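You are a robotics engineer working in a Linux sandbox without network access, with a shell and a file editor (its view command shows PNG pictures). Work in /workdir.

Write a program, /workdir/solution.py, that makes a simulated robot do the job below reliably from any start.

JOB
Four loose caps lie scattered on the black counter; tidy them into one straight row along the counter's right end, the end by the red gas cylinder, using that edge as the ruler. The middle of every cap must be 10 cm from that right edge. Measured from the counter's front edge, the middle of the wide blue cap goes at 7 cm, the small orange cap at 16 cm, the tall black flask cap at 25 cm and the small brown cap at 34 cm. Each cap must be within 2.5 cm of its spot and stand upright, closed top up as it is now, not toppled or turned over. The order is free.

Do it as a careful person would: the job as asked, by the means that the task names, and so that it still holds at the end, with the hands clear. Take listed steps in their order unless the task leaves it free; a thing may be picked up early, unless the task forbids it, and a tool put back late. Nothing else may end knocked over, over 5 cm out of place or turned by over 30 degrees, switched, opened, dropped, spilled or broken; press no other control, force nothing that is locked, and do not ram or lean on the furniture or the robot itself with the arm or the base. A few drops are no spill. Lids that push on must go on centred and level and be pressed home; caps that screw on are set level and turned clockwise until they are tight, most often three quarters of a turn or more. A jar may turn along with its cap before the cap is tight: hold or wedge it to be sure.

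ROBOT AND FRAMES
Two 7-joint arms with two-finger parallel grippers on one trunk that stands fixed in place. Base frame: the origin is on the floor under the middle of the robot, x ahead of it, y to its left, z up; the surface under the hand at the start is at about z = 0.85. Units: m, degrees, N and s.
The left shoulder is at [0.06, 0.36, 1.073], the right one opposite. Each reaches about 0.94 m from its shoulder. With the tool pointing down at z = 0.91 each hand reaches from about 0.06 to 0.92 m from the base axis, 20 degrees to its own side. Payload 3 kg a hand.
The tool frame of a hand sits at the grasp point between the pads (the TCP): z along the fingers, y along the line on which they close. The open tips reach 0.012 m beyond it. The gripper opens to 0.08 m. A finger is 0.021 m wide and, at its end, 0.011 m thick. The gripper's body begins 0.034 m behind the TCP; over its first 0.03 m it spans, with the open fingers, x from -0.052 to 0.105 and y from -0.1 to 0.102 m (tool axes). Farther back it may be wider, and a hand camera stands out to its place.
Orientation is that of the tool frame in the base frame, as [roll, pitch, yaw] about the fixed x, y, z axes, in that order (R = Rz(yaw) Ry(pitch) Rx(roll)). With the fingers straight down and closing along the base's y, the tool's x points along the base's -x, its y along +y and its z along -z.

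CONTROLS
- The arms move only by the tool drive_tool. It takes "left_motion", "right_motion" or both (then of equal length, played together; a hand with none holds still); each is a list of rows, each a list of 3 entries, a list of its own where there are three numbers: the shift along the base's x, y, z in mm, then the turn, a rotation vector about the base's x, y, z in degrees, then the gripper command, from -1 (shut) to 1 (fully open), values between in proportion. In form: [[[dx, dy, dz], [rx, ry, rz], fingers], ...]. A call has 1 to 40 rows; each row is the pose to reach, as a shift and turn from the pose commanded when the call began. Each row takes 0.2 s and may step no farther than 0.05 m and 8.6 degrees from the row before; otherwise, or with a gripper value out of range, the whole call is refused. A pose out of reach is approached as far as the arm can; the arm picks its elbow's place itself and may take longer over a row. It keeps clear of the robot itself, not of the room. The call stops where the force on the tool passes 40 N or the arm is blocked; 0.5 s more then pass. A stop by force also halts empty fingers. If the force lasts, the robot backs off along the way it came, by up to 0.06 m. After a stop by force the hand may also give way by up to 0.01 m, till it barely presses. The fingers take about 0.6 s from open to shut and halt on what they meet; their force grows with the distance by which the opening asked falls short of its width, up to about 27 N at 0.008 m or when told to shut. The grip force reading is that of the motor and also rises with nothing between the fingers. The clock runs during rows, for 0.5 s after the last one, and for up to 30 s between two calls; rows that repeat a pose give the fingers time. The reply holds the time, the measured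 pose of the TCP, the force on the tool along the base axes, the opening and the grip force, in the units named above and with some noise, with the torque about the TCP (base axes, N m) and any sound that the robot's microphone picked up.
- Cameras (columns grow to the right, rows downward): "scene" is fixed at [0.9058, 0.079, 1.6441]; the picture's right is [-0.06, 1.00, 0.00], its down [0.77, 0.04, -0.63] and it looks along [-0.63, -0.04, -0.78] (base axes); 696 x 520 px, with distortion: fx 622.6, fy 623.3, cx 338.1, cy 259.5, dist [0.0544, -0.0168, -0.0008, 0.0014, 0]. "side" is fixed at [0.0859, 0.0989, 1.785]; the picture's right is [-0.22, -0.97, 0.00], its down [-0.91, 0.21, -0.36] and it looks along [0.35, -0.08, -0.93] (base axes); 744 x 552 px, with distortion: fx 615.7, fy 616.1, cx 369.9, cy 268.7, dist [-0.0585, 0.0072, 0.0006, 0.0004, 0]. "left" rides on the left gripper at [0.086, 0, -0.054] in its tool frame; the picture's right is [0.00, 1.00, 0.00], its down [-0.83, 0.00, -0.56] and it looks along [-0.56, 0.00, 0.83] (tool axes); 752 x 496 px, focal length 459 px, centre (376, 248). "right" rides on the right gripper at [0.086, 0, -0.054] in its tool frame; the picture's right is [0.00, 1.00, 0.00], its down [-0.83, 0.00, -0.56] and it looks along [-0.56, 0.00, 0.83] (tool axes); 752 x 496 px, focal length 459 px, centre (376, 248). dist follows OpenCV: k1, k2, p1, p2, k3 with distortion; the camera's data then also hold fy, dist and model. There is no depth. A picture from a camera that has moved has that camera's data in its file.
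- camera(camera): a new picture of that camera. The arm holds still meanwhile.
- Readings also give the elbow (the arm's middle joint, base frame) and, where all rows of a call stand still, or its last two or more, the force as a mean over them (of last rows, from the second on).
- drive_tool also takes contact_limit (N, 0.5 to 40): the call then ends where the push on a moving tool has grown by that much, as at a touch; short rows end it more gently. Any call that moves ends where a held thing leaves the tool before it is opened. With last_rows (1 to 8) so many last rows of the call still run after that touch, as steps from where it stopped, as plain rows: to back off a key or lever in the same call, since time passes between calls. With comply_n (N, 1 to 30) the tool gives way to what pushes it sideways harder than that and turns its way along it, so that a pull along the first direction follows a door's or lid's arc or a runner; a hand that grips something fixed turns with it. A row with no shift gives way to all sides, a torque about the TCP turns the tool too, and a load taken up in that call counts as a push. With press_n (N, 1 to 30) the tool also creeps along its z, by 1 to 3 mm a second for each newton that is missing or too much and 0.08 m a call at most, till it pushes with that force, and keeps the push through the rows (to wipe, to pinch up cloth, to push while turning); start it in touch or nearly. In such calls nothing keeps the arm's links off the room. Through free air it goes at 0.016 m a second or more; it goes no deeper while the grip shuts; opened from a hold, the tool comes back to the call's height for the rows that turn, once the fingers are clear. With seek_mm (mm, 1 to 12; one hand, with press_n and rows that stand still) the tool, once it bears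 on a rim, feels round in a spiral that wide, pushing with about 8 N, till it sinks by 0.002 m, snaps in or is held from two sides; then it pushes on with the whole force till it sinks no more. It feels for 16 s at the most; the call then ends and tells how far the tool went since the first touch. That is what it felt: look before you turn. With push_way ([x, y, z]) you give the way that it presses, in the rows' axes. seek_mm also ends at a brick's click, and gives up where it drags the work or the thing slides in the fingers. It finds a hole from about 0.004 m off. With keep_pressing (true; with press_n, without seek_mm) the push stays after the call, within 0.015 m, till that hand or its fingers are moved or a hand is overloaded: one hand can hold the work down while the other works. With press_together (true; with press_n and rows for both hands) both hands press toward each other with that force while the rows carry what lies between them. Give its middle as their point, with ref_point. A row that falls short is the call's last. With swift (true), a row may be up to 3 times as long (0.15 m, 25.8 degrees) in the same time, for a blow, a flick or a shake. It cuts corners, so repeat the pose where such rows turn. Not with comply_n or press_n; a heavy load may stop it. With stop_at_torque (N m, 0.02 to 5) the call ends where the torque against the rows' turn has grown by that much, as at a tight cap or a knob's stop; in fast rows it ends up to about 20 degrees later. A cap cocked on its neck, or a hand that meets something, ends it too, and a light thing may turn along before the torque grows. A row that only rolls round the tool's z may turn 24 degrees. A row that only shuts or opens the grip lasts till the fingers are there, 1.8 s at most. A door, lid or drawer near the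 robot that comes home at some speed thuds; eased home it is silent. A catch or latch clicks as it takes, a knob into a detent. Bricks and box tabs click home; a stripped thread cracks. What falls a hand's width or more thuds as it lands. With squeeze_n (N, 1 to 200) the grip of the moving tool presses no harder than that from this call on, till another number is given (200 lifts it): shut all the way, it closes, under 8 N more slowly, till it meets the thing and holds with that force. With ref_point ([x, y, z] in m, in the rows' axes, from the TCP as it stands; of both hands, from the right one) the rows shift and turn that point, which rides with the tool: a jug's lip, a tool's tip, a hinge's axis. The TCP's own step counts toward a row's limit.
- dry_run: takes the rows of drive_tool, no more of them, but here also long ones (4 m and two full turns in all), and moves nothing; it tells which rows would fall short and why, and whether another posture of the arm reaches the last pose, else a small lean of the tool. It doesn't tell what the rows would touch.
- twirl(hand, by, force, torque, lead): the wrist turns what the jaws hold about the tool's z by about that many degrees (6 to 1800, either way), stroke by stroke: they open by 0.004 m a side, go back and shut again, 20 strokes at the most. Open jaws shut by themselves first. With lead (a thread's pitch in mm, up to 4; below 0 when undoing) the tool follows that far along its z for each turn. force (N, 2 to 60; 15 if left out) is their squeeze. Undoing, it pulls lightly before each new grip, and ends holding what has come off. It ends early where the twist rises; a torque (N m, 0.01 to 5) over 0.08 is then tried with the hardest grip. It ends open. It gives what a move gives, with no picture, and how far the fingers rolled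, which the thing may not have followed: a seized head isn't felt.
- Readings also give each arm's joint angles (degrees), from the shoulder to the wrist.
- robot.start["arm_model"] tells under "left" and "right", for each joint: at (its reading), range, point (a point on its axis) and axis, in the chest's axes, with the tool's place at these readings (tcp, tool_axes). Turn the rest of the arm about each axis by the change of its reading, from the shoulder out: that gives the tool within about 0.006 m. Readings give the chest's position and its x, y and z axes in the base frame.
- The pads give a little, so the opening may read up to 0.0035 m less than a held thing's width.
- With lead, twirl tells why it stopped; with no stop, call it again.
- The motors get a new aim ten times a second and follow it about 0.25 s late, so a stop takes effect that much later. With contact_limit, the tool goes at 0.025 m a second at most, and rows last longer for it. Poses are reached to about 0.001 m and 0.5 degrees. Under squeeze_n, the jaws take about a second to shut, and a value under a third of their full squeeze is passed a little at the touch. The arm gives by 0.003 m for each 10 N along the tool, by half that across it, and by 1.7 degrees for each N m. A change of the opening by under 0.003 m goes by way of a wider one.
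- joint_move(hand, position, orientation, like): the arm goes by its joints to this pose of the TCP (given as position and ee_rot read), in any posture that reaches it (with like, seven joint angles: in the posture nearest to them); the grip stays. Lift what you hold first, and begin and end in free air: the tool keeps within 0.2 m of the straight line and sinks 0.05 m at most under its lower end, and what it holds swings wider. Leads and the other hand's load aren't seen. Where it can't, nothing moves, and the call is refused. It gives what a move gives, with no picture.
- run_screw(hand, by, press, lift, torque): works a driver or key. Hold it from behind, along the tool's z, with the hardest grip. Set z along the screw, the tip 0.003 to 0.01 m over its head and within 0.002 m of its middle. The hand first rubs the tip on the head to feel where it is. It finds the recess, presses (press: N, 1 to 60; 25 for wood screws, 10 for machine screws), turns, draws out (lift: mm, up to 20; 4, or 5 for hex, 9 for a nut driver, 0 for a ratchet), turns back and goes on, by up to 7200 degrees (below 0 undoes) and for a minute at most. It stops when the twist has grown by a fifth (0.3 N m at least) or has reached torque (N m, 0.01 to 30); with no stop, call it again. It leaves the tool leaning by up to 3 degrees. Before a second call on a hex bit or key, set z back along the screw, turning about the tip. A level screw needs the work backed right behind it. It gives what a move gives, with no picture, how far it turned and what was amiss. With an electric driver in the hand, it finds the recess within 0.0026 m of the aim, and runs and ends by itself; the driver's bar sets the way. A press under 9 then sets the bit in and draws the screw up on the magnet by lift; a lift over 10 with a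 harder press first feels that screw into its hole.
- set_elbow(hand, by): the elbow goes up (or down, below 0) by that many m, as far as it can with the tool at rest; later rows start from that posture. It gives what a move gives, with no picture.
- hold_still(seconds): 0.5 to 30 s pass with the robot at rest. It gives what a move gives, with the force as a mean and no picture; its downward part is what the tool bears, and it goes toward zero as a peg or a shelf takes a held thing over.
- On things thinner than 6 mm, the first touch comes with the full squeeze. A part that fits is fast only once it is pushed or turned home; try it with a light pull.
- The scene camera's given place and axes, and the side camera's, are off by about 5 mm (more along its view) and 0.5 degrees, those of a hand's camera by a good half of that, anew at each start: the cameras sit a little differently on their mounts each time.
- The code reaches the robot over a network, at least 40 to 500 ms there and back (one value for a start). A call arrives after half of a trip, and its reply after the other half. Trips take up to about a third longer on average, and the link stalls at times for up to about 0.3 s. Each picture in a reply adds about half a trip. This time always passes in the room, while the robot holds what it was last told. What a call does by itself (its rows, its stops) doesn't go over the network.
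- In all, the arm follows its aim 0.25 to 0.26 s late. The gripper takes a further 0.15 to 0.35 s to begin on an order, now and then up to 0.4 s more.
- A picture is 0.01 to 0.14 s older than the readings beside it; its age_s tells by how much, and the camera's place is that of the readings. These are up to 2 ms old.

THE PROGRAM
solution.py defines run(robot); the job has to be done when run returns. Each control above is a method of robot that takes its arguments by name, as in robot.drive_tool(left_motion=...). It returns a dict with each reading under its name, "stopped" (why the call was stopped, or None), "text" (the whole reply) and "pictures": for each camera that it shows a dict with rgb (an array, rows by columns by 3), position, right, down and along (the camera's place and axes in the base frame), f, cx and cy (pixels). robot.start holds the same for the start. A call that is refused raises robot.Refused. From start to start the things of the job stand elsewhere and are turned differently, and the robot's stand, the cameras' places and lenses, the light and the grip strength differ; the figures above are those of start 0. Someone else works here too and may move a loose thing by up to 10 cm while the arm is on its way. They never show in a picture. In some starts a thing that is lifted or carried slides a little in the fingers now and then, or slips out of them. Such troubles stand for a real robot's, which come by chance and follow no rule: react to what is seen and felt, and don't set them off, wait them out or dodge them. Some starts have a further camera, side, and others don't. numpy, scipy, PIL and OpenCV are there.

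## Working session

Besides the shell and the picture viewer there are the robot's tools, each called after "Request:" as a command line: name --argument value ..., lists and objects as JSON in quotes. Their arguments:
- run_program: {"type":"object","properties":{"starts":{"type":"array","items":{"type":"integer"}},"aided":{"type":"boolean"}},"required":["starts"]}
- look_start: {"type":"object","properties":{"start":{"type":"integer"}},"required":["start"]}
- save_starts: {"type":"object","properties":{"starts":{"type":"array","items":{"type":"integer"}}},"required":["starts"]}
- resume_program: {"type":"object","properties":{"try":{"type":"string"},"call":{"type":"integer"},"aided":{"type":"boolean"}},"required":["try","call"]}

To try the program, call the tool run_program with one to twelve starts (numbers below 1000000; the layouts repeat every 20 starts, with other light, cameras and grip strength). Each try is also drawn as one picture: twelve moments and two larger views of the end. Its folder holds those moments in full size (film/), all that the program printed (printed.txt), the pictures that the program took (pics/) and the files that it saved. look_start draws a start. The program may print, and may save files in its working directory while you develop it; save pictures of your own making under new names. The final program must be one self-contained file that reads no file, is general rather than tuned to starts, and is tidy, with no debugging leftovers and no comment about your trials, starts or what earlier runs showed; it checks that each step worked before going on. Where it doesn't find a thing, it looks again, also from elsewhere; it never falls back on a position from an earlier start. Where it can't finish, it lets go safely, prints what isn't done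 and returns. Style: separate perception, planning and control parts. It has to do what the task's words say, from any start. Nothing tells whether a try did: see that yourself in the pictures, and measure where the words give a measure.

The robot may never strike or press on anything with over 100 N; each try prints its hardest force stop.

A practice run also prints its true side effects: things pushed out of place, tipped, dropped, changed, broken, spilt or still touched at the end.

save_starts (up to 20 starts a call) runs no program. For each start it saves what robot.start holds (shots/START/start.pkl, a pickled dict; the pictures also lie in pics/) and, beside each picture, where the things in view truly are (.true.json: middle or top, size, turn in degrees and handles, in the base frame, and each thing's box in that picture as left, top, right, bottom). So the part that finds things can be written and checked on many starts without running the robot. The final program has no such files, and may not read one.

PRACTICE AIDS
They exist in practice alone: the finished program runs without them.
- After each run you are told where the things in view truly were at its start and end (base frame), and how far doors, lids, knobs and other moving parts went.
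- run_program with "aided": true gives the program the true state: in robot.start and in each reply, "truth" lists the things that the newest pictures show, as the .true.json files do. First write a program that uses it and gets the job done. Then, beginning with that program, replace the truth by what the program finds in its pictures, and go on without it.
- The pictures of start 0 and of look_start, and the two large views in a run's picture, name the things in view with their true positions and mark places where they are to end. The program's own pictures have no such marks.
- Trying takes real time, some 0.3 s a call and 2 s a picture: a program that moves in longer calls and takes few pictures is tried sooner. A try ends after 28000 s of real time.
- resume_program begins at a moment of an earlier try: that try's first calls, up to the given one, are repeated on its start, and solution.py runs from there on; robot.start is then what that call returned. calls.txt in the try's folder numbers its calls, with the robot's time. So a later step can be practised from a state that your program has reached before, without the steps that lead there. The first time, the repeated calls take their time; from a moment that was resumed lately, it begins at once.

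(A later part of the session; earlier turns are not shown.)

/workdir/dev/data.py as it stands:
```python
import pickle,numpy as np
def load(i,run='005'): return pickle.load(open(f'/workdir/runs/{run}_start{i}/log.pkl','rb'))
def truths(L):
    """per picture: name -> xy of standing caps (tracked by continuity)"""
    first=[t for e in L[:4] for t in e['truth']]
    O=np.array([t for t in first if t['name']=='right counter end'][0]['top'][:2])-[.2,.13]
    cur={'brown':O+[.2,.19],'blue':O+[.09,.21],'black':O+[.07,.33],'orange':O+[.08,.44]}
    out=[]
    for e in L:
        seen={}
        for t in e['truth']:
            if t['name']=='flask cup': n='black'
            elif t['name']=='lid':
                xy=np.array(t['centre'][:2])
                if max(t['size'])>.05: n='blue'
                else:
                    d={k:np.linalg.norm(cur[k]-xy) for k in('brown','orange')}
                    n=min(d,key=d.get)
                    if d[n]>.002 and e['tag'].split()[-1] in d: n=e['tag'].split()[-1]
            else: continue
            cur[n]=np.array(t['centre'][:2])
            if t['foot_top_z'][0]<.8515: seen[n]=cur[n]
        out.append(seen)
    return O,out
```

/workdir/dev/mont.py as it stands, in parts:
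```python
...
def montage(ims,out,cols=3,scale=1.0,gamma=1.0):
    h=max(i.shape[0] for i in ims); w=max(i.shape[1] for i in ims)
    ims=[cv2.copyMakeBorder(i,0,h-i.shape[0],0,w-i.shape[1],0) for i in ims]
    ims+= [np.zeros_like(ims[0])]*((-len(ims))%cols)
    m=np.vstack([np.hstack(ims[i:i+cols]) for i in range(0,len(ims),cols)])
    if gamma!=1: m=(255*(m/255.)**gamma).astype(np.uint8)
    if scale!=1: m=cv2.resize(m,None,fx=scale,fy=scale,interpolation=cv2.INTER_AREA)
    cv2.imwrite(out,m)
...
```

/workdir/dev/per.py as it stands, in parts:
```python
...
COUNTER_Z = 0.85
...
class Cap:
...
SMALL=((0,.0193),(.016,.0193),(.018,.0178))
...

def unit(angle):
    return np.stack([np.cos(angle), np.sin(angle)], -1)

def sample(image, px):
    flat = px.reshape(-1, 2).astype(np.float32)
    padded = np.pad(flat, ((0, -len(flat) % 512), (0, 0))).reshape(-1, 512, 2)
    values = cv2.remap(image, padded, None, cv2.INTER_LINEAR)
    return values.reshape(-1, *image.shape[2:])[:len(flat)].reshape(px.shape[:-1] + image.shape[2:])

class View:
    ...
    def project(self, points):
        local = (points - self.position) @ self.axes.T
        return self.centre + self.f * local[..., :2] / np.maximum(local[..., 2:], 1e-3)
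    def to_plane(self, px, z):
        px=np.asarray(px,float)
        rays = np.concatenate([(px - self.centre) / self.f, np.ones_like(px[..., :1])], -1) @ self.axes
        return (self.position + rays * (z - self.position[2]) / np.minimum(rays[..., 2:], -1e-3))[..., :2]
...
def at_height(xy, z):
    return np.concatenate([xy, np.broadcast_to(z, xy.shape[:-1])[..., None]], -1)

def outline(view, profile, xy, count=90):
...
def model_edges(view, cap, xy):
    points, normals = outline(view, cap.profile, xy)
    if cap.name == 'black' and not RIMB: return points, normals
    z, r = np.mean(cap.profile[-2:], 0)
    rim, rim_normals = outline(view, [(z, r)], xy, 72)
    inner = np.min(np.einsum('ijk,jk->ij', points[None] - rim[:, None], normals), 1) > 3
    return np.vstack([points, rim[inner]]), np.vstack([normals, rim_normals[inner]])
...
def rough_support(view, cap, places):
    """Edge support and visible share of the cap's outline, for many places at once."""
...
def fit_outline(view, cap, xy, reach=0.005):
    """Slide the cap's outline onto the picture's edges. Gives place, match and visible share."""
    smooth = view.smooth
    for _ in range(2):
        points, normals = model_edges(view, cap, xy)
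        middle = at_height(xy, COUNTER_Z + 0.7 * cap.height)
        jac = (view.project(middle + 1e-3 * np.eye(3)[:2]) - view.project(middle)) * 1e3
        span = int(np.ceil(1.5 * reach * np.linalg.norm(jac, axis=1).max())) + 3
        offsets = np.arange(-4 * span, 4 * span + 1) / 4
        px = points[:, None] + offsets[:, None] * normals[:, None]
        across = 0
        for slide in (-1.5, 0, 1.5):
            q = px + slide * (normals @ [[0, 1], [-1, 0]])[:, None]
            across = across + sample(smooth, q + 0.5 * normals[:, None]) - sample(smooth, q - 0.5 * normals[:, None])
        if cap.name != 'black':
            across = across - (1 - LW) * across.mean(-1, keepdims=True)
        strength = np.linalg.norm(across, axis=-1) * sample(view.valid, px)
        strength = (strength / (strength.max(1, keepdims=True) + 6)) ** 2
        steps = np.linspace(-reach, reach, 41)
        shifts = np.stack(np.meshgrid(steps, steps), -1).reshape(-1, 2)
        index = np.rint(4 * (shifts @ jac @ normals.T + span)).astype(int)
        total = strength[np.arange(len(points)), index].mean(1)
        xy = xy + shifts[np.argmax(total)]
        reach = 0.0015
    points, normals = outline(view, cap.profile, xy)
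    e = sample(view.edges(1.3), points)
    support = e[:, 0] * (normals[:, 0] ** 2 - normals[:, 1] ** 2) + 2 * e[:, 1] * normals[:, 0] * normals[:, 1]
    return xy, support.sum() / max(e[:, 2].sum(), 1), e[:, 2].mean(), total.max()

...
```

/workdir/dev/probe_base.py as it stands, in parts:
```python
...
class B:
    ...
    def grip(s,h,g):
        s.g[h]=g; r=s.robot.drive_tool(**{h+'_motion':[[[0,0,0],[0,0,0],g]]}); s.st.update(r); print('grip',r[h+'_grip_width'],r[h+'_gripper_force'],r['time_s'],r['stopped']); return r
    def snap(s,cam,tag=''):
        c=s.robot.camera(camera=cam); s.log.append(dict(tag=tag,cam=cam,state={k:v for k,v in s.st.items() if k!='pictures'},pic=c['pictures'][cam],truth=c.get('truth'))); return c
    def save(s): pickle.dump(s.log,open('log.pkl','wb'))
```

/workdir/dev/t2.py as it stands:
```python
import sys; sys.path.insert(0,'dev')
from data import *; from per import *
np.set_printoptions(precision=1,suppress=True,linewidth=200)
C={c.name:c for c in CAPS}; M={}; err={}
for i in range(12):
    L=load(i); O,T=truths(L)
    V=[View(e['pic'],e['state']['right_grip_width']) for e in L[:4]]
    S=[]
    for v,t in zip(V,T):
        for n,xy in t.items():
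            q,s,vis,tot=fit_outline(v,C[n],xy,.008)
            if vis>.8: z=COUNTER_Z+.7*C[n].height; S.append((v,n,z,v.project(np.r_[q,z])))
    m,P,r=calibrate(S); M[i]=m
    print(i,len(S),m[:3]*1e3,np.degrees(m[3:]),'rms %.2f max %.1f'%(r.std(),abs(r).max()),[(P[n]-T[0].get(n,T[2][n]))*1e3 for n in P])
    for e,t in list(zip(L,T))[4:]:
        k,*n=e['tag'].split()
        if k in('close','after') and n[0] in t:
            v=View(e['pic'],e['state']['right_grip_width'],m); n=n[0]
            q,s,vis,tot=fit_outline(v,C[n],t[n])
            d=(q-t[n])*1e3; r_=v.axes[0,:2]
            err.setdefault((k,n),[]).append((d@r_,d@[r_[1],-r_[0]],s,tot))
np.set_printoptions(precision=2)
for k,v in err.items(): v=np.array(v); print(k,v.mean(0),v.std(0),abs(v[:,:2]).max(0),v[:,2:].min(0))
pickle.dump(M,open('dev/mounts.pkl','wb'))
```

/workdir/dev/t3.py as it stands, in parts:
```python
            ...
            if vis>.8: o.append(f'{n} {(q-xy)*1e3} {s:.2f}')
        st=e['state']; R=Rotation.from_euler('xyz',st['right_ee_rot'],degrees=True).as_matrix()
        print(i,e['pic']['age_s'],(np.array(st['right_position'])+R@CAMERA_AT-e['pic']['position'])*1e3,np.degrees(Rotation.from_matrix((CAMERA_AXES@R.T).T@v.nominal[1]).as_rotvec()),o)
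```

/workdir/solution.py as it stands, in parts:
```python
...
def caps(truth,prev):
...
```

```bash
cd /workdir; python3 - <<'EOF'
s=open('dev/per.py').read()
a=s.index('SMALL='); b=s.index('def unit')
s=s[:a]+'''SMALL=((0,.0196),(.016,.0192),(.018,.0175))
CAPS=[Cap('blue',((0,.0327),(.024,.032),(.026,.031))),Cap('orange',SMALL),
      Cap('black',((0,.0372),(.025,.0355),(.061,.0335),(.0645,.0317),(.066,.026))),Cap('brown',SMALL)]

'''+s[b:]
open('dev/per.py','w').write(s)
EOF
python3 dev/t2.py
```

```text
0 14 [-0.1 -1.3 -2.6] [-0.1 -0.2  0.2] rms 0.21 max 0.7 [array([ 0.9, -0.5]), array([0.6, 0.2]), array([0.4, 0.1]), array([ 0.7, -0. ])]
1 14 [-2.3 -1.8 -2.2] [ 0.1 -0.2  0. ] rms 0.26 max 0.6 [array([ 0.4, -1.1]), array([ 0.2, -0.3]), array([ 0.3, -0.4]), array([ 0.2, -0.4])]
2 15 [3.4 0.5 3. ] [-0.   0.1  0.1] rms 0.72 max 3.0 [array([1.2, 0. ]), array([1.2, 0.6]), array([1.1, 0.3]), array([1. , 0.6])]
3 15 [-0.2  1.1 -1.6] [-0.1 -0.  -0. ] rms 0.46 max 2.3 [array([ 0.9, -0.7]), array([ 0.6, -0.6]), array([ 0.6, -0.6]), array([ 0.3, -1. ])]
4 15 [1.1 0.8 0.6] [-0.  -0.1  0.3] rms 0.37 max 1.1 [array([1.1, 0.2]), array([ 1.1, -0.2]), array([ 1. , -0.2]), array([ 1. , -0.1])]
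5 15 [-1.5  3.7 -0.9] [-0.2  0.1  0.1] rms 0.55 max 2.5 [array([ 0.4, -1.2]), array([ 0.4, -0.8]), array([ 0.2, -0.8]), array([ 0.5, -1.1])]
6 15 [-0.9  1.2  2.5] [0.1 0.1 0.3] rms 0.58 max 2.9 [array([ 0.4, -0.4]), array([ 0.1, -0.3]), array([-0.1, -0.4]), array([-0.1, -0.5])]
7 14 [-3.2  1.  -0.2] [0.1 0.1 0. ] rms 0.31 max 0.9 [array([ 1.5, -1.2]), array([ 1.3, -0.5]), array([ 1.2, -0.5]), array([ 1.3, -0.8])]
8 14 [ 0.5 -2.2  3.2] [-0.4  0.1 -0. ] rms 0.19 max 0.4 [array([-1.2, -1.3]), array([-0.5, -0.2]), array([-0.6, -0.3]), array([-0.6, -0.6])]
9 16 [0.1 1.1 3.2] [-0.1 -0.1  0.2] rms 0.26 max 0.8 [array([ 0.7, -0. ]), array([0.9, 0.5]), array([0.9, 0.5]), array([1. , 0.4])]
10 15 [ 0.6 -2.3 -0.3] [-0.1  0.4  0.5] rms 0.51 max 2.2 [array([-0. ,  1.1]), array([-0. ,  0.9]), array([-0.4,  1. ]), array([-0.3,  1. ])]
11 15 [1.2 2.1 0.2] [-0.2 -0.1  0. ] rms 0.42 max 1.4 [array([1. , 0.2]), array([1.2, 0.6]), array([1. , 0.4]), array([1. , 0.5])]
('close', 'brown') [-0.42  0.36  0.87  0.4 ] [0.56 0.58 0.02 0.03] [1.25 1.57] [0.83 0.35]
('after', 'brown') [-0.27  0.64  0.84  0.37] [0.66 0.65 0.03 0.02] [1.35 1.8 ] [0.79 0.33]
('close', 'blue') [-0.43  0.41  0.92  0.54] [0.51 0.65 0.01 0.02] [1.15 1.82] [0.89 0.5 ]
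('after', 'blue') [-0.54  0.39  0.91  0.52] [0.57 0.84 0.01 0.03] [1.4 1.9] [0.88 0.46]
('close', 'black') [-0.39  0.27  0.83  0.44] [0.48 0.67 0.03 0.05] [1.13 1.63] [0.76 0.38]
('after', 'black') [-0.68 -0.5   0.85  0.48] [0.56 0.84 0.05 0.06] [1.68 2.01] [0.77 0.4 ]
('close', 'orange') [-0.19  0.88  0.94  0.61] [0.68 0.64 0.03 0.06] [1.4  1.82] [0.9  0.47]
('after', 'orange') [-0.12  1.07  0.96  0.6 ] [0.76 0.75 0.01 0.02] [1.26 2.07] [0.93 0.56]
```

```bash
cd /workdir; cat >> dev/per.py <<'EOF'

def body_colour(view, cap, xy):
    """Colours within the cap's outline."""
    points, _ = outline(view, cap.profile, xy, 24)
    middle = points.mean(0)
    px = middle + (points - middle) * np.array([0.3, 0.55, 0.72, 0.87])[:, None, None]
    return sample(view.smooth, px)[sample(view.valid, px) > 0.5]

def candidates(view, cap, inside, count=6, step=0.003):
    h, w = view.valid.shape
    corners = view.to_plane([(0, 0), (w, 0), (0, h), (w, h)], COUNTER_Z)
    lo, hi = np.maximum(corners.min(0), view.position[:2] - .45), np.minimum(corners.max(0), view.position[:2] + .45)
    grid = np.stack(np.meshgrid(np.arange(lo[0], hi[0], step), np.arange(lo[1], hi[1], step), indexing='ij'), -1)
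    px = view.project(at_height(grid, COUNTER_Z + cap.height / 2))
    use = inside(grid) & (sample(view.valid, px) > 0.5)
    score = np.zeros(use.shape, np.float32)
    if use.any(): score[use] = rough_support(view, cap, grid[use])[0]
    peaks = np.argwhere((score == cv2.dilate(score, np.ones((7, 7)))) & (score > 0.2))
    peaks = sorted(map(tuple, peaks), key=lambda p: -score[p])[:count]
    return [(grid[p], score[p]) for p in peaks]
EOF
cat > dev/t6.py <<'EOF'
import sys,time; sys.path.insert(0,'dev')
from data import *; from per import *
C={c.name:c for c in CAPS}; M=pickle.load(open('dev/mounts.pkl','rb'))
R=[]
for i in range(12):
    L=load(i); O,T=truths(L)
    inside=lambda g:(g[...,0]>O[0])&(g[...,1]>O[1])&(g[...,0]<O[0]+.55)
    for k,(e,t) in enumerate(zip(L,T)):
        if e['tag'].split()[0] not in('survey','close','after','final'): continue
        v=View(e['pic'],e['state']['right_grip_width'],M[i])
        g=np.stack(np.meshgrid(O[0]+np.arange(.02,.4,.01),O[1]+np.arange(.02,.5,.01)),-1); px=v.project(at_height(g,.85))
        col=sample(v.smooth,px)[sample(v.valid,px)>.5]; grey=np.median(col,0)
        for n in ('blue','black','brown'):
            got=set()
            for xy,s in candidates(v,C[n],inside):
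                q,m,vis,tot=fit_outline(v,C[n],xy,.004)
                lab=[a for a in t if np.linalg.norm(t[a]-q)<.006]; got|=set(lab)
                near=[a for a in t if np.linalg.norm(t[a]-q)<.035]
                R.append(dict(i=i,k=k,tag=e['tag'],model=n,lab=lab[0] if lab else '~'+near[0] if near else '',rough=s,m=m,vis=vis,tot=tot,col=body_colour(v,C[n],q),grey=grey,uv=q-O))
            for a in t:
                if (a==n or (a,n)==('orange','brown')) and a not in got:
                    q,m,vis,tot=fit_outline(v,C[a],t[a])
                    if vis>.7: print('miss',i,k,e['tag'],a,round(m,2),round(vis,2))
pickle.dump(R,open('dev/cands.pkl','wb'))
EOF
time python3 dev/t6.py; cat > dev/t7.py <<'EOF'
import pickle,numpy as np
np.set_printoptions(precision=2,suppress=True,linewidth=200)
R=[r for r in pickle.load(open('dev/cands.pkl','rb')) if r['vis']>.7]
def feat(r):
    c=np.median(r['col']/r['grey'],0); l=np.log(c+.1)
    return [r['rough'],r['m'],r['tot'],l[0]-l[2],l[0]-l[1],np.log(c.mean())]
for model in('blue','black','brown'):
    for lab in sorted({r['lab'] for r in R}):
        F=np.array([feat(r) for r in R if r['model']==model and r['lab']==lab and (r['m']>.45 or lab==model)])
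        if len(F): print(model,repr(lab),len(F),'min',F.min(0),'p5',np.percentile(F,5,0),'max',F.max(0))
EOF
python3 dev/t7.py
```

```text
miss 0 8 close blue orange 0.27 0.73
miss 1 8 close blue orange 0.33 0.77Traceback (most recent call last):
  File "/workdir/dev/t6.py", line 22, in <module>
    q,m,vis,tot=fit_outline(v,C[a],t[a])
                ~~~~~~~~~~~^^^^^^^^^^^^^
  File "/workdir/dev/per.py", line 141, in fit_outline
    total = strength[np.arange(len(points)), index].mean(1)
            ~~~~~~~~^^^^^^^^^^^^^^^^^^^^^^^^^^^^^^^
IndexError: index 129 is out of bounds for axis 1 with size 129

real	0m35.651s
user	0m44.530s
sys	0m1.346s
Traceback (most recent call last):
  File "/workdir/dev/t7.py", line 3, in <module>
    R=[r for r in pickle.load(open('dev/cands.pkl','rb')) if r['vis']>.7]
                              ~~~~^^^^^^^^^^^^^^^^^^^^^^
FileNotFoundError: [Errno 2] No such file or directory: 'dev/cands.pkl'
```

```bash
cd /workdir; sed -i 's/span = int(np.ceil(1.5 \* reach \* np.linalg.norm(jac, axis=1).max())) + 3/span = int(np.ceil(reach * np.linalg.norm(jac, axis=1).sum())) + 3/' dev/per.py; time python3 dev/t6.py;python3 dev/t7.py
```

```text
miss 0 8 close blue orange 0.27 0.73
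miss 1 8 close blue orange 0.33 0.77
miss 2 19 after orange brown 0.29 1.0
miss 3 8 close blue orange 0.05 0.72
miss 3 19 after orange brown 0.22 1.0
miss 3 20 final brown 0.73 1.0
miss 4 8 close blue orange 0.14 0.72
miss 5 8 close blue orange 0.2 0.77
miss 5 19 after orange brown 0.17 1.0
miss 6 19 after orange brown 0.18 1.0
miss 7 8 close blue orange 0.07 0.71
miss 7 19 after orange brown 0.29 1.0
miss 8 19 after orange brown 0.29 1.0
miss 9 18 after orange brown 0.19 1.0
miss 10 19 after orange brown 0.1 1.0
blue '' 50 min [ 0.31  0.45  0.05 -0.23 -0.14 -1.  ] p5 [ 0.41  0.45  0.09 -0.17 -0.1  -0.34] max [0.73 0.65 0.33 0.1  0.11 1.69]
blue 'black' 7 min [ 0.51  0.47  0.05 -0.06 -0.02 -0.82] p5 [ 0.52  0.48  0.05 -0.06 -0.02 -0.82] max [ 0.63  0.58  0.1   0.1   0.03 -0.3 ]
blue 'blue' 96 min [ 0.78  0.8   0.46 -1.24 -0.64  0.31] p5 [ 0.84  0.86  0.49 -1.15 -0.56  0.36] max [ 0.97  0.97  0.78 -0.77 -0.32  0.93]
blue '~black' 91 min [ 0.36  0.45  0.03 -0.09 -0.06 -1.47] p5 [ 0.47  0.47  0.07 -0.07 -0.05 -1.26] max [0.9  0.93 0.23 0.11 0.08 0.33]
blue '~blue' 3 min [ 0.52  0.46  0.13 -1.19 -0.6   0.79] p5 [ 0.52  0.46  0.13 -1.17 -0.59  0.79] max [ 0.68  0.59  0.3  -0.88 -0.38  0.94]
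blue '~brown' 6 min [ 0.45  0.45  0.08 -0.15 -0.11 -0.01] p5 [ 0.47  0.45  0.08 -0.15 -0.11  0.06] max [0.67 0.48 0.23 0.08 0.02 0.97]
black '' 8 min [ 0.45  0.46  0.23 -0.11 -0.06 -0.13] p5 [ 0.46  0.46  0.24 -0.11 -0.06 -0.07] max [0.55 0.56 0.41 0.06 0.02 1.04]
black 'black' 102 min [ 0.41  0.59  0.26 -0.06 -0.06 -0.67] p5 [ 0.5   0.61  0.32 -0.05 -0.05 -0.53] max [0.91 0.94 0.62 0.07 0.05 0.25]
black 'blue' 9 min [ 0.48  0.46  0.24 -1.05 -0.48  0.36] p5 [ 0.49  0.46  0.24 -1.03 -0.47  0.38] max [ 0.63  0.56  0.31 -0.83 -0.33  0.71]
black '~black' 11 min [ 0.44  0.46  0.22 -0.06 -0.05 -1.25] p5 [ 0.44  0.46  0.22 -0.05 -0.04 -1.18] max [0.57 0.56 0.28 0.05 0.05 0.28]
black '~blue' 47 min [ 0.45  0.45  0.21 -1.14 -0.56  0.27] p5 [ 0.48  0.45  0.21 -1.11 -0.53  0.33] max [ 0.65  0.6   0.36 -0.71 -0.25  0.74]
black '~brown' 1 min [ 0.51  0.48  0.35 -0.15 -0.11  1.23] p5 [ 0.51  0.48  0.35 -0.15 -0.11  1.23] max [ 0.51  0.48  0.35 -0.15 -0.11  1.23]
brown '' 62 min [ 0.45  0.45  0.07 -0.31 -0.2  -2.  ] p5 [ 0.46  0.46  0.12 -0.24 -0.18 -0.55] max [0.67 0.67 0.36 0.11 0.13 1.9 ]
brown 'black' 1 min [ 0.5   0.55  0.04 -0.06 -0.09 -0.04] p5 [ 0.5   0.55  0.04 -0.06 -0.09 -0.04] max [ 0.5   0.55  0.04 -0.06 -0.09 -0.04]
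brown 'brown' 93 min [ 0.71  0.64  0.24  0.04  0.02 -0.03] p5 [0.72 0.7  0.33 0.06 0.04 0.06] max [0.95 0.96 0.59 0.68 0.3  1.04]
brown 'orange' 88 min [0.8  0.81 0.28 0.34 0.05 0.45] p5 [0.85 0.89 0.56 0.58 0.15 0.71] max [0.97 0.98 0.81 1.93 0.43 1.67]
brown '~black' 17 min [ 0.36  0.45  0.02 -0.03 -0.03 -1.29] p5 [ 0.37  0.46  0.02 -0.03 -0.02 -1.28] max [0.56 0.6  0.14 0.15 0.08 0.14]
brown '~blue' 2 min [ 0.44  0.45  0.21 -1.08 -0.5   0.49] p5 [ 0.45  0.45  0.21 -1.07 -0.5   0.5 ] max [ 0.46  0.47  0.22 -0.87 -0.37  0.68]
brown '~brown' 12 min [ 0.55  0.45  0.13 -0.28 -0.18 -0.79] p5 [ 0.55  0.46  0.14 -0.28 -0.18 -0.3 ] max [0.79 0.72 0.27 0.46 0.27 1.34]
brown '~orange' 20 min [ 0.43  0.45  0.15 -0.03 -0.04  0.49] p5 [ 0.43  0.45  0.16  0.   -0.03  0.5 ] max [0.61 0.6  0.34 1.69 0.4  1.45]
real	2m23.328s
user	2m59.280s
sys	0m6.940s
```

```bash
cd /workdir; cat >> dev/per.py <<'EOF'

PLAN_ORIGIN = np.array([0.1, -0.55]); PLAN_CELL = 0.002; PLAN_SHAPE = (450, 650)
def plan_grid(cell=PLAN_CELL):
    rows, cols = (np.array(PLAN_SHAPE) * PLAN_CELL / cell).round().astype(int)
    return PLAN_ORIGIN + cell * np.stack(np.meshgrid(np.arange(rows), np.arange(cols), indexing='ij'), -1)

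def edge_field(tone, faint):
    gx = cv2.Sobel(tone, cv2.CV_32F, 1, 0, scale=1 / 8); gy = cv2.Sobel(tone, cv2.CV_32F, 0, 1, scale=1 / 8)
    xx, yy, xy = (gx * gx).mean(2), (gy * gy).mean(2), (gx * gy).mean(2)
    power = xx + yy + faint ** 2
    return np.dstack([(xx - yy) / power, 2 * xy / power, np.ones_like(xx)])

def plan_edges(views, z, faint):
    points = at_height(plan_grid(), z)
    total = 0
    for view in views:
        px = view.project(points)
        tone = cv2.GaussianBlur(sample(np.log(view.smooth + 15), px), (0, 0), 0.8)
        seen = cv2.erode(sample(view.valid, px), np.ones((7, 7))) > 0.99
        total = total + edge_field(tone, faint) * seen[..., None]
    return total

def find_corner(edges, lengths, allowed=None, circles=()):
    """best L"""
    best = (-1,)
    grid = plan_grid(); middle = grid.mean((0, 1))
    n = [int(l / PLAN_CELL) for l in lengths]
    for yaw in np.radians(np.arange(-20, 20.1, 0.5)):
        axes = np.array([unit(yaw), unit(yaw + np.pi / 2)])
        places = middle + (grid - middle) @ axes
        e = sample(edges, ((places - PLAN_ORIGIN) / PLAN_CELL)[..., ::-1])
        side = e[..., 0] * np.cos(2 * yaw) - e[..., 1] * np.sin(2 * yaw)
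        def run(a, size): return cv2.boxFilter(a, -1, size, anchor=(0, 0), borderType=cv2.BORDER_CONSTANT)
        right = run(side, (1, n[0])) / np.maximum(run(e[..., 2], (1, n[0])), 1.2)
        front = run(-side, (n[1], 1)) / np.maximum(run(e[..., 2], (n[1], 1)), 1.2)
        score = np.sqrt(np.maximum(right, 0) * np.maximum(front, 0))
        if allowed is not None: score = score * allowed(places)
        k = np.unravel_index(np.argmax(score), score.shape)
        if score[k] > best[0]:
            s2=score.copy(); s2[max(k[0]-5,0):k[0]+6,max(k[1]-5,0):k[1]+6]=0; k2=np.unravel_index(np.argmax(s2), score.shape)
            best = (score[k], places[k], yaw, front[k], right[k], s2[k2], places[k2]-places[k])
    return best
EOF
cat > dev/t8.py <<'EOF'
import sys,time; sys.path.insert(0,'dev')
from data import *; from per import *; from mont import montage
np.set_printoptions(precision=1,suppress=True,linewidth=200)
M=pickle.load(open('dev/mounts.pkl','rb')); ims=[]
for i in range(12):
    L=load(i); O,T=truths(L)
    V=[View(e['pic'],e['state']['right_grip_width'],M[i]) for e in L[:4]]
    E=plan_edges(V,.85,.04); b=find_corner(E,(.4,.4))
    E2=plan_edges(V,.933,.015); c=find_corner(E2,(.3,.3),lambda p:(p[...,0]>O[0]+.04)&(p[...,1]>O[1]+.06))
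    f=lambda b:f'{b[0]:.2f} {(b[1]-O)*1e3} {np.degrees(b[2]):.1f} f{b[3]:.2f} r{b[4]:.2f} 2nd {b[5]:.2f} {b[6]*1e3}'
    print(i,f(b),'|',f(c))
    if i in(6,11,0):
        for e in(E,E2): ims.append(np.clip(np.hypot(e[...,0],e[...,1])/np.maximum(e[...,2],1)*255,0,255).astype(np.uint8))
montage(ims[::2]+ims[1::2],'/tmp/m.png',3)
EOF
time python3 dev/t8.py
```

```text
0 0.81 [ 4. -0.] 0.0 f0.83 r0.78 2nd 0.51 [-12.   0.] | 0.78 [187.1 281.9] -2.0 f0.70 r0.87 2nd 0.61 [-42.    1.5]
1 0.78 [ 2. -0.] 0.0 f0.74 r0.82 2nd 0.60 [14.  0.] | 0.90 [185.1 282.2] -2.0 f0.90 r0.91 2nd 0.56 [ -1. -30.]
2 0.75 [4. 0.] 0.0 f0.76 r0.75 2nd 0.54 [-58.   0.] | 0.91 [187.5 279.6] -1.5 f0.91 r0.91 2nd 0.64 [-12.    0.3]
3 0.75 [4. 0.] 0.0 f0.69 r0.81 2nd 0.57 [-58.   0.] | 0.88 [185.3 280.2] -2.0 f0.89 r0.87 2nd 0.63 [-12.    0.4]
4 0.74 [ 2. -0.] 0.0 f0.65 r0.85 2nd 0.59 [14.  0.] | 0.87 [188.2 280.3] -1.5 f0.89 r0.85 2nd 0.57 [ -0.7 -28. ]
5 0.74 [2. 0.] 0.0 f0.76 r0.72 2nd 0.60 [14.  0.] | 0.91 [187.5 280.3] -1.5 f0.92 r0.90 2nd 0.61 [ -0.5 -20. ]
6 0.78 [4. 0.] 0.0 f0.76 r0.79 2nd 0.57 [-58.   0.] | 0.79 [187.6 279.1] -1.0 f0.73 r0.86 2nd 0.61 [-12.    0.2]
7 0.81 [ 4. -0.] 0.0 f0.80 r0.83 2nd 0.56 [-58.   0.] | 0.91 [187.1 282.2] -2.0 f0.92 r0.90 2nd 0.57 [-14.    0.5]
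8 0.75 [ 4. -0.] 0.0 f0.71 r0.80 2nd 0.50 [-60.   0.] | 0.93 [186.8 279.6] -1.5 f0.92 r0.93 2nd 0.57 [-14.    0.4]
9 0.77 [ 4. -0.] 0.0 f0.71 r0.84 2nd 0.59 [-56.   0.] | 0.88 [188.8 279. ] -1.0 f0.90 r0.85 2nd 0.67 [ -0.9 -50. ]
10 0.72 [4. 2.] 0.0 f0.64 r0.82 2nd 0.59 [12.  0.] | 0.92 [186.8 280.2] -1.0 f0.93 r0.90 2nd 0.74 [ -0.8 -48. ]
11 0.74 [4. 2.] 0.0 f0.63 r0.87 2nd 0.58 [14.  0.] | 0.89 [188.2 280.3] -1.5 f0.90 r0.87 2nd 0.58 [ -0.7 -28. ]
real	1m30.966s
user	1m38.361s
sys	0m2.816s
```

View /tmp/m.png

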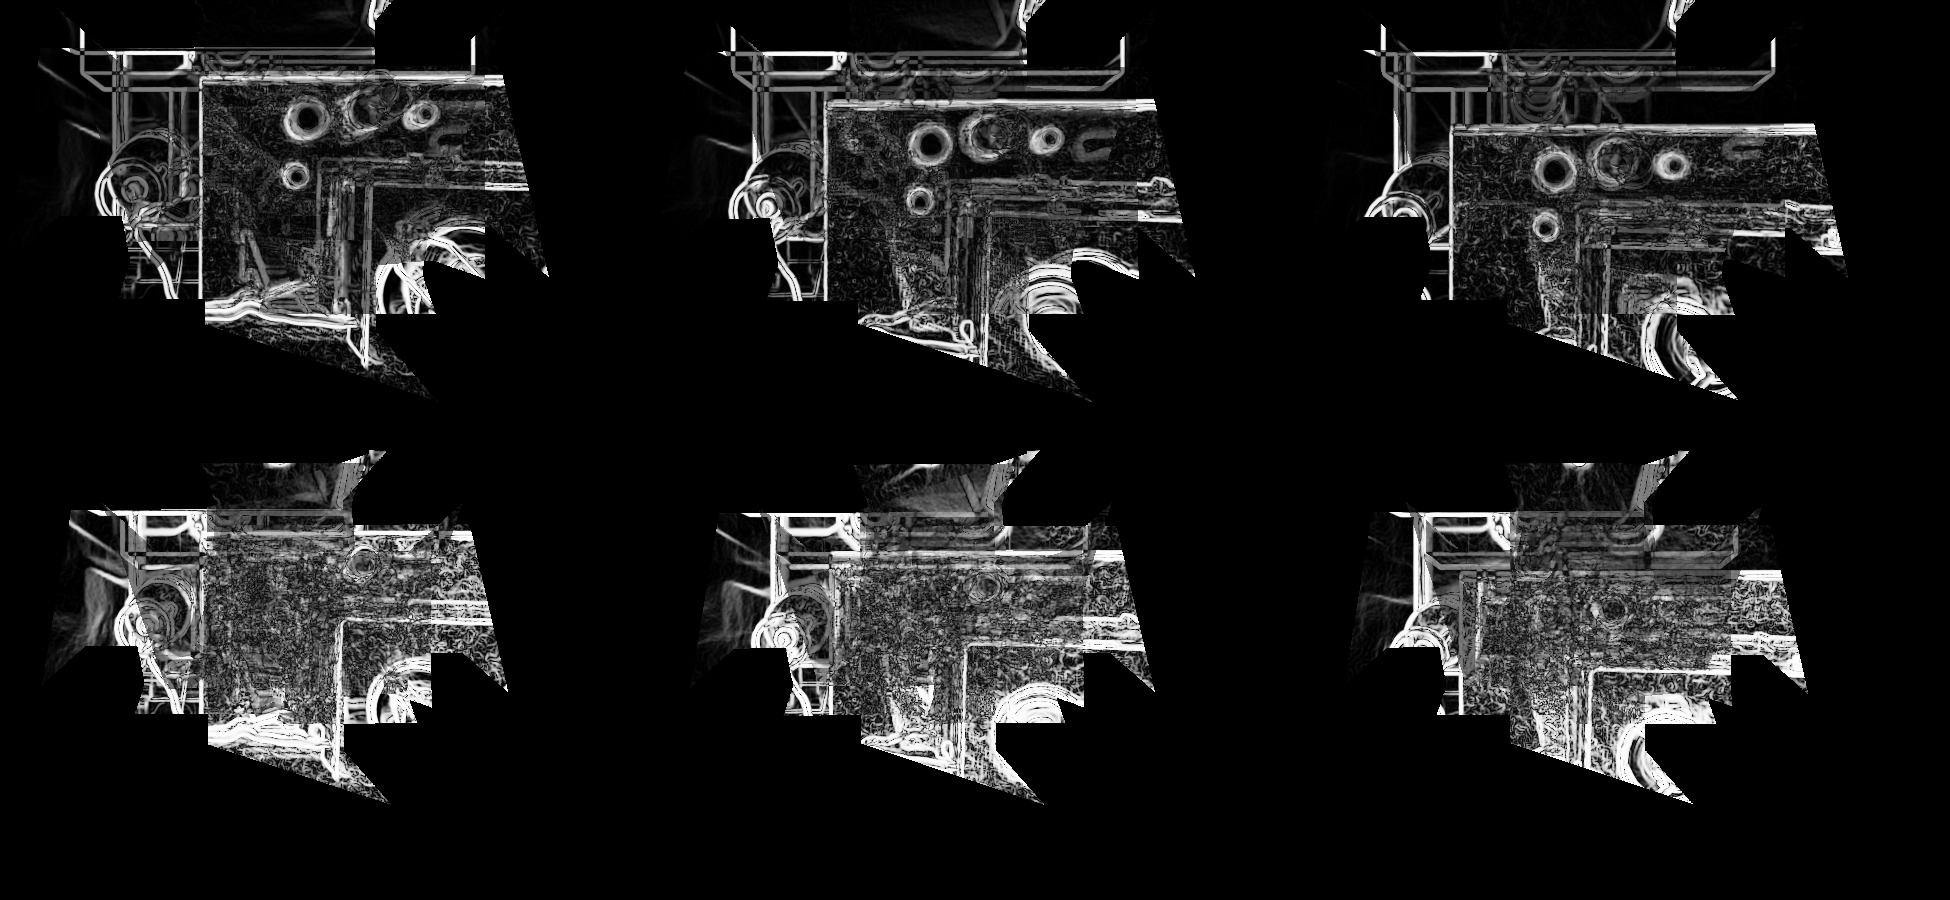

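```bash
cd /workdir; cat > dev/t7.py <<'EOF'
import pickle,numpy as np
np.set_printoptions(precision=2,suppress=True,linewidth=200)
R=[r for r in pickle.load(open('dev/cands.pkl','rb')) if r['vis']>.7]
def feat(r):
    c=r['col']/r['grey']; l=np.log(c+.1); c2=r['col']/r['grey']*r['grey'].mean()
    return [np.median(c[:,0]-c[:,2]),np.percentile(l[:,0]-l[:,2],85),np.percentile(l[:,1]-l[:,2],85),np.median(c[:,1]-c[:,2]),np.percentile(c[:,1]-c[:,2],75),np.percentile(c[:,0]-c[:,2],75),r['grey'].mean()]
for model,lab in(('brown','brown'),('brown','orange'),('brown',''),('blue','blue'),('black','black')):
    F=np.array([feat(r) for r in R if r['model']==model and r['lab']==lab and (r['m']>.45 or lab==model)])
    print(model,repr(lab),len(F),'\n  min',F.min(0),'\n  p5 ',np.percentile(F,5,0),'\n  p95',np.percentile(F,95,0),'\n  max',F.max(0))
for r in R:
    if r['model']=='black' and (r['lab']=='black' and r['m']<.68 or r['lab']=='' and r['m']>.45): print(r['i'],r['k'],r['tag'],r['lab'],round(r['m'],2),round(r['tot'],2),r['uv'],round(r['vis'],2))
EOF
python3 dev/t7.py
```

```text
brown 'brown' 93 
  min [ 0.12  0.36  0.17  0.02  0.14  0.26 31.86] 
  p5  [ 0.17  0.43  0.21  0.09  0.15  0.39 34.71] 
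  p95 [ 0.87  0.83  0.43  0.43  0.44  0.89 63.11] 
  max [ 1.1   0.91  0.52  0.53  0.55  1.13 72.69]
brown 'orange' 88 
  min [ 1.35  1.11  0.69  0.8   0.88  1.54 26.87] 
  p5  [ 1.92  1.28  0.95  1.25  1.32  2.33 31.51] 
  p95 [ 3.9   2.26  1.76  2.55  2.7   4.12 62.99] 
  max [ 4.25  2.43  2.01  2.88  3.13  4.5  72.69]
brown '' 62 
  min [-1.9  -0.27 -0.11 -0.82 -0.76 -1.75 28.4 ] 
  p5  [-1.45 -0.21 -0.07 -0.52 -0.47 -1.23 33.  ] 
  p95 [ 0.09  0.09  0.07  0.13  0.14  0.11 65.43] 
  max [ 0.54  0.33  0.1   0.32  0.33  0.55 72.69]
blue 'blue' 96 
  min [-2.83 -1.17 -0.59 -1.82 -1.74 -2.7  31.86] 
  p5  [-2.48 -1.09 -0.57 -1.64 -1.54 -2.33 33.83] 
  p95 [-1.28 -0.77 -0.46 -0.89 -0.84 -1.22 63.1 ] 
  max [-1.23 -0.71 -0.42 -0.84 -0.79 -1.14 72.69]
black 'black' 102 
  min [-0.07 -0.03 -0.   -0.03 -0.01 -0.04 26.87] 
  p5  [-0.05 -0.01  0.02 -0.01  0.   -0.02 32.13] 
  p95 [ 0.04  0.13  0.08  0.04  0.05  0.06 62.73] 
  max [ 0.05  0.15  0.1   0.04  0.06  0.07 72.69]
0 0 survey black 0.6 0.35 [0.07 0.33] 1.0
0 3 survey black 0.6 0.41 [0.07 0.33] 1.0
1 3 survey black 0.67 0.43 [0.07 0.33] 1.0
1 18 final  0.46 0.36 [0.32 0.21] 1.0
2 1 survey  0.47 0.41 [0.32 0.18] 0.94
2 3 survey black 0.59 0.36 [0.07 0.33] 1.0
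3 0 survey black 0.6 0.4 [0.07 0.33] 1.0
3 1 survey black 0.65 0.37 [0.07 0.33] 1.0
3 1 survey  0.56 0.27 [0.08 0.37] 0.73
3 2 survey black 0.67 0.34 [0.07 0.33] 1.0
4 2 survey black 0.67 0.33 [0.07 0.33] 1.0
5 1 survey  0.53 0.23 [0.08 0.37] 0.76
5 3 survey black 0.67 0.37 [0.07 0.33] 1.0
5 20 final  0.46 0.31 [0.33 0.21] 1.0
7 3 survey black 0.6 0.41 [0.07 0.33] 1.0
8 2 survey black 0.68 0.44 [0.07 0.33] 1.0
8 3 survey black 0.62 0.39 [0.07 0.33] 1.0
8 8 close blue black 0.67 0.26 [0.07 0.33] 0.8
9 1 survey  0.51 0.39 [0.28 0.2 ] 1.0
9 1 survey  0.47 0.34 [0.26 0.2 ] 1.0
9 2 survey black 0.65 0.41 [0.07 0.33] 1.0
9 2 survey  0.47 0.33 [0.06 0.36] 1.0
9 3 survey black 0.61 0.43 [0.07 0.33] 1.0
10 0 survey black 0.68 0.36 [0.07 0.33] 1.0
10 2 survey black 0.64 0.35 [0.07 0.33] 1.0
10 3 survey black 0.68 0.38 [0.07 0.33] 1.0
10 8 close blue black 0.62 0.29 [0.07 0.33] 0.82
11 0 survey black 0.64 0.36 [0.07 0.33] 1.0
11 1 survey black 0.64 0.39 [0.07 0.33] 1.0
11 2 survey black 0.64 0.32 [0.07 0.33] 1.0
11 19 final black 0.66 0.38 [0.25 0.1 ] 1.0
```

```bash
cd /workdir; cat > dev/main.py <<'EOF'
"""Tidy four loose caps into a row along the right end of the counter.

The right hand's camera finds the counter's corner, the stove, its hose and the caps.
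A planner picks the order, the hand's attitude and a low, clear path for each cap.
Every step is checked by touch, grip width or a new picture, and redone if need be.
"""
import functools
import itertools
from dataclasses import dataclass, field

import cv2
import numpy as np
from scipy.optimize import least_squares
from scipy.spatial.transform import Rotation


# ======================================================================================
# The job, the things and the robot (m and degrees)
# ======================================================================================

@dataclass(frozen=True)
class Cap:
    name: str
    from_front: float   # its place in the row
    grip_height: float  # of the TCP over the counter
    profile: tuple      # (height, radius) from the open rim up to the closed top

    @property
    def radius(self):
        return self.profile[0][1]

    @property
    def height(self):
        return self.profile[-1][0]


SMALL_PROFILE = ((0, 0.0196), (0.016, 0.0192), (0.018, 0.0175))
BLUE = Cap("blue", 0.07, 0.018, ((0, 0.0327), (0.024, 0.032), (0.026, 0.031)))
ORANGE = Cap("orange", 0.16, 0.0155, SMALL_PROFILE)
BLACK = Cap("black", 0.25, 0.047,
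            ((0, 0.0372), (0.025, 0.0355), (0.061, 0.0335), (0.0645, 0.0317), (0.066, 0.026)))
BROWN = Cap("brown", 0.34, 0.0155, SMALL_PROFILE)
CAPS = (BLUE, ORANGE, BLACK, BROWN)
FROM_RIGHT = 0.10
ALLOWED_ERROR = 0.025
ACCEPTED_ERROR = 0.010

COUNTER_Z = 0.85
COUNTER_NOSE = 0.003  # the rounded front edge reaches this far beyond where it shows
STOVE_HEIGHT = 0.083
STOVE_SIZE = np.array([0.33, 0.57])
STOVE_BURNERS = (0.155, 0.425)  # from its right side; the knobs lie in front of them

SHOULDER = np.array([0.06, -0.36, 1.073])
WRIST_LENGTH = 0.21
WRIST_REACH = 0.775
WRIST_TURN = (-110, 195)  # the hand's yaw relative to its bearing from the shoulder
MAX_OPENING = 0.08
CAMERA_AT = np.array([0.086, 0.0, -0.054])
CAMERA_AXES = np.array([[0, 1, 0], [-0.8273, 0, -0.5617], [-0.5617, 0, 0.8273]])
LEFT_HAND_REST = np.array([0.28, 0.62, 1.25])
TRAVEL_Z = COUNTER_Z + 0.16


class Failure(Exception):
    """The job can't be taken any further."""


# ======================================================================================
# Geometry
# ======================================================================================

def direction(degrees):
    angle = np.radians(degrees)
    return np.stack([np.cos(angle), np.sin(angle)], -1)


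def circle(count):
    return direction(np.linspace(0, 360, count, endpoint=False))


def quarter_turn(vectors):
    return vectors[..., ::-1] * [-1, 1]


def at_height(xy, z):
    return np.concatenate([xy, np.broadcast_to(z, xy.shape[:-1])[..., None]], -1)


def distance(a, b):
    return np.linalg.norm(np.subtract(a, b), axis=-1)


def mesh(first, second):
    return np.stack(np.meshgrid(first, second, indexing="ij"), -1)


@dataclass
class Frame:
    """A front right corner; local coordinates run (to the back, to the left)."""
    origin: np.ndarray
    yaw: float

    @property
    def axes(self):
        return direction([self.yaw, self.yaw + 90])

    def to_base(self, local):
        return self.origin + np.asarray(local) @ self.axes

    def to_local(self, xy):
        return (xy - self.origin) @ self.axes.T


def pose(xy, z, yaw, tilt=0.0):
    """A hand pose. At yaw 0 the camera is on the robot's side; a positive tilt raises it."""
    return np.array([xy[0], xy[1], z, yaw, tilt], float)


def attitude(poses):
    """Tool rotation matrices of one or more poses."""
    poses = np.asarray(poses)
    turn = Rotation.from_euler("ZY", poses[..., 3:], degrees=True).as_matrix()
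    return turn * [-1, 1, -1]


# ======================================================================================
# Perception
# ======================================================================================

PLAN_CELL = 0.002
PLAN_GRID = mesh(np.arange(0.1, 1.0, PLAN_CELL), np.arange(-0.55, 0.75, PLAN_CELL))


def sample(image, px):
    """Bilinear look-up of pixels (..., 2); zero outside the image."""
    flat = px.reshape(-1, 2).astype(np.float32)
    padded = np.pad(flat, ((0, -len(flat) % 512), (0, 0))).reshape(-1, 512, 2)
    values = cv2.remap(image, padded, None, cv2.INTER_LINEAR).reshape(-1, *image.shape[2:])
    return values[:len(flat)].reshape(px.shape[:-1] + image.shape[2:])


def edge_field(tone, faint):
    """Per pixel (cos 2a, sin 2a, 1) of the gradient's angle a, fading out for faint edges."""
    gx = cv2.Sobel(tone, cv2.CV_32F, 1, 0, scale=1 / 8)
    gy = cv2.Sobel(tone, cv2.CV_32F, 0, 1, scale=1 / 8)
    xx, yy, xy = (gx * gx).mean(2), (gy * gy).mean(2), (gx * gy).mean(2)
    power = xx + yy + faint ** 2
    return np.dstack([(xx - yy) / power, 2 * xy / power, np.ones_like(xx)])


class View:
    """A picture of the hand camera, taken with the fingers open."""

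    def __init__(self, picture, mount):
        self.rgb = cv2.GaussianBlur(picture["rgb"].astype(np.float32), (0, 0), 0.8)
        self.focal = picture["f"]
        self.centre = np.array([picture["cx"], picture["cy"]]) - 0.5
        self.given_position = np.array(picture["position"])
        self.given_axes = np.array([picture[key] for key in ("right", "down", "along")])
        self.set_mount(mount)
        self.valid = self._outside_fingers()
        self._edges = {}

    def set_mount(self, mount):
        """Correct the given camera pose by a shift and a turn in the camera's own axes."""
        self.position = self.given_position + mount[:3] @ self.given_axes
        self.axes = Rotation.from_rotvec(mount[3:]).as_matrix() @ self.given_axes

    def project(self, points):
        local = (points - self.position) @ self.axes.T
        return self.centre + self.focal * local[..., :2] / np.maximum(local[..., 2:], 1e-3)

    def sees(self, points):
        return sample(self.valid, self.project(points)) > 0.99

    def edge_support(self, px, normals, blur=1.0):
        """How well edges with these normals run through these pixels, and which are in view."""
        if blur not in self._edges:
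            tone = cv2.GaussianBlur(np.log(self.rgb + 15), (0, 0), blur)
            self._edges[blur] = edge_field(tone, 0.009 / blur) * self.valid[..., None]
        cos2, sin2, seen = np.moveaxis(sample(self._edges[blur], px), -1, 0)
        nx, ny = normals[..., 0], normals[..., 1]
        return (cos2 * (nx * nx - ny * ny) + sin2 * 2 * nx * ny) / (nx * nx + ny * ny + 1e-12), seen

    def counter_grey(self, counter):
        """The counter's typical colour, as a reference for brightness and colour cast."""
        places = counter.to_base(mesh(np.arange(0.02, 0.6, 0.01), np.arange(0.02, 0.7, 0.01)))
        points = at_height(places, COUNTER_Z)
        colours = sample(self.rgb, self.project(points))[self.sees(points)]
        return np.median(colours if len(colours) else self.rgb.reshape(-1, 3), 0) + 1

    def _outside_fingers(self):
        valid = np.zeros(self.rgb.shape[:2], np.float32)
        valid[2:-2, 2:-2] = 1
        section = ((-0.005, 0.013), (0.017, 0.013), (0.032, -0.03), (-0.005, -0.03))
        for side in (-1, 1):
            corners = [(x, side * (MAX_OPENING / 2 + y), z) for x in (-0.012, 0.012) for y, z in section]
            local = (corners - CAMERA_AT) @ CAMERA_AXES.T
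            px = self.centre + self.focal * local[:, :2] / local[:, 2:]
            cv2.fillConvexPoly(valid, cv2.convexHull(px.astype(np.int32)), 0)
        return valid


# --- counter, stove and hose ----------------------------------------------------------

def find_corner(views, z, faint, length, allowed=None):
    """The right-angled corner at height z whose two edges show best in all views together."""
    edges = 0
    for view in views:
        px = view.project(at_height(PLAN_GRID, z))
        tone = cv2.GaussianBlur(sample(np.log(view.rgb + 15), px), (0, 0), 0.8)
        seen = cv2.erode(sample(view.valid, px), np.ones((7, 7))) > 0.99
        edges = edges + edge_field(tone, faint) * seen[..., None]
    cells = int(length / PLAN_CELL)
    middle = PLAN_GRID.mean((0, 1))

    def mean_along(support, seen, size):
        total, count = (cv2.boxFilter(np.float32(a), -1, size, anchor=(0, 0), borderType=cv2.BORDER_CONSTANT)
                        for a in (support, seen))
        return np.maximum(total, 0) / np.maximum(count, 1.5)

    def best_at(yaw):
        places = Frame(middle, yaw).to_base(PLAN_GRID - middle)
        turned = sample(edges, ((places - PLAN_GRID[0, 0]) / PLAN_CELL)[..., ::-1])
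        sideways = turned[..., :2] @ direction(-2 * yaw)
        score = np.sqrt(mean_along(sideways, turned[..., 2], (1, cells))
                        * mean_along(-sideways, turned[..., 2], (cells, 1)))
        if allowed is not None:
            score = score * allowed(places)
        index = np.unravel_index(np.argmax(score), score.shape)
        return score[index], Frame(places[index], yaw)

    _, rough = max(map(best_at, np.arange(-25, 25.1, 1.0)), key=lambda found: found[0])
    score, corner = max(map(best_at, rough.yaw + np.arange(-0.75, 0.8, 0.25)), key=lambda found: found[0])
    return corner if score > 0.5 else None


def find_counter(views):
    corner = find_corner(views, COUNTER_Z, 0.04, 0.4)
    return corner and Frame(corner.to_base([-COUNTER_NOSE, 0]), corner.yaw)


def find_stove(views, counter):
    return find_corner(views, COUNTER_Z + STOVE_HEIGHT, 0.015, 0.3,
                       lambda places: (counter.to_local(places) > 0.04).all(-1))


def find_hose(views, counter, stove, places):
    """Points (x, y, top) over the counter that look orange from every side and are no cap."""
    spots = counter.to_base(mesh(np.arange(0.01, 0.6, 0.005), np.arange(0.01, 0.6, 0.005))).reshape(-1, 2)
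    spots = spots[(stove.to_local(spots) < 0).any(-1)]
    for xy in places.values():
        spots = spots[distance(spots, xy) > 0.05]
    greys = [view.counter_grey(counter) for view in views]
    tops = {}
    for z in COUNTER_Z + np.arange(0.005, 0.065, 0.005):
        points = at_height(spots, z)
        seen, orange = 0, 0
        for view, grey in zip(views, greys):
            red, green, blue = (sample(view.rgb, view.project(points)) / grey).T
            in_view = view.sees(points)
            seen += in_view
            orange += in_view & (red > 1.1) & (red > 2.6 * blue) & (green > 1.3 * blue)
        for xy in spots[(orange >= 2) & (orange >= 0.75 * seen)]:
            tops[tuple(np.round(xy / 0.02))] = z
    return [(0.02 * i, 0.02 * j, z) for (i, j), z in tops.items()]


# --- caps -----------------------------------------------------------------------------

@dataclass
class Sighting:
    view: View
    xy: np.ndarray
    match: float  # 1 for a clean edge all round the outline, about 0 for clutter


def outline(view, profile, xy, count=90):
    """Pixels and outward normals along the silhouette of a round body standing at xy."""
    rings = np.vstack([at_height(xy + radius * circle(72), COUNTER_Z + z) for z, radius in profile])
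    hull = cv2.convexHull(view.project(rings).astype(np.float32))[:, 0]
    hull = np.vstack([hull, hull[:1]])
    arc = np.r_[0, np.cumsum(distance(hull[1:], hull[:-1]))]
    steps = np.linspace(0, arc[-1], count, endpoint=False)
    px = np.stack([np.interp(steps, arc, coordinate) for coordinate in hull.T], 1)
    normals = quarter_turn(np.roll(px, 1, 0) - np.roll(px, -1, 0))
    return px, normals / np.linalg.norm(normals, axis=1, keepdims=True)


def likely_places(view, profile, counter, count=8):
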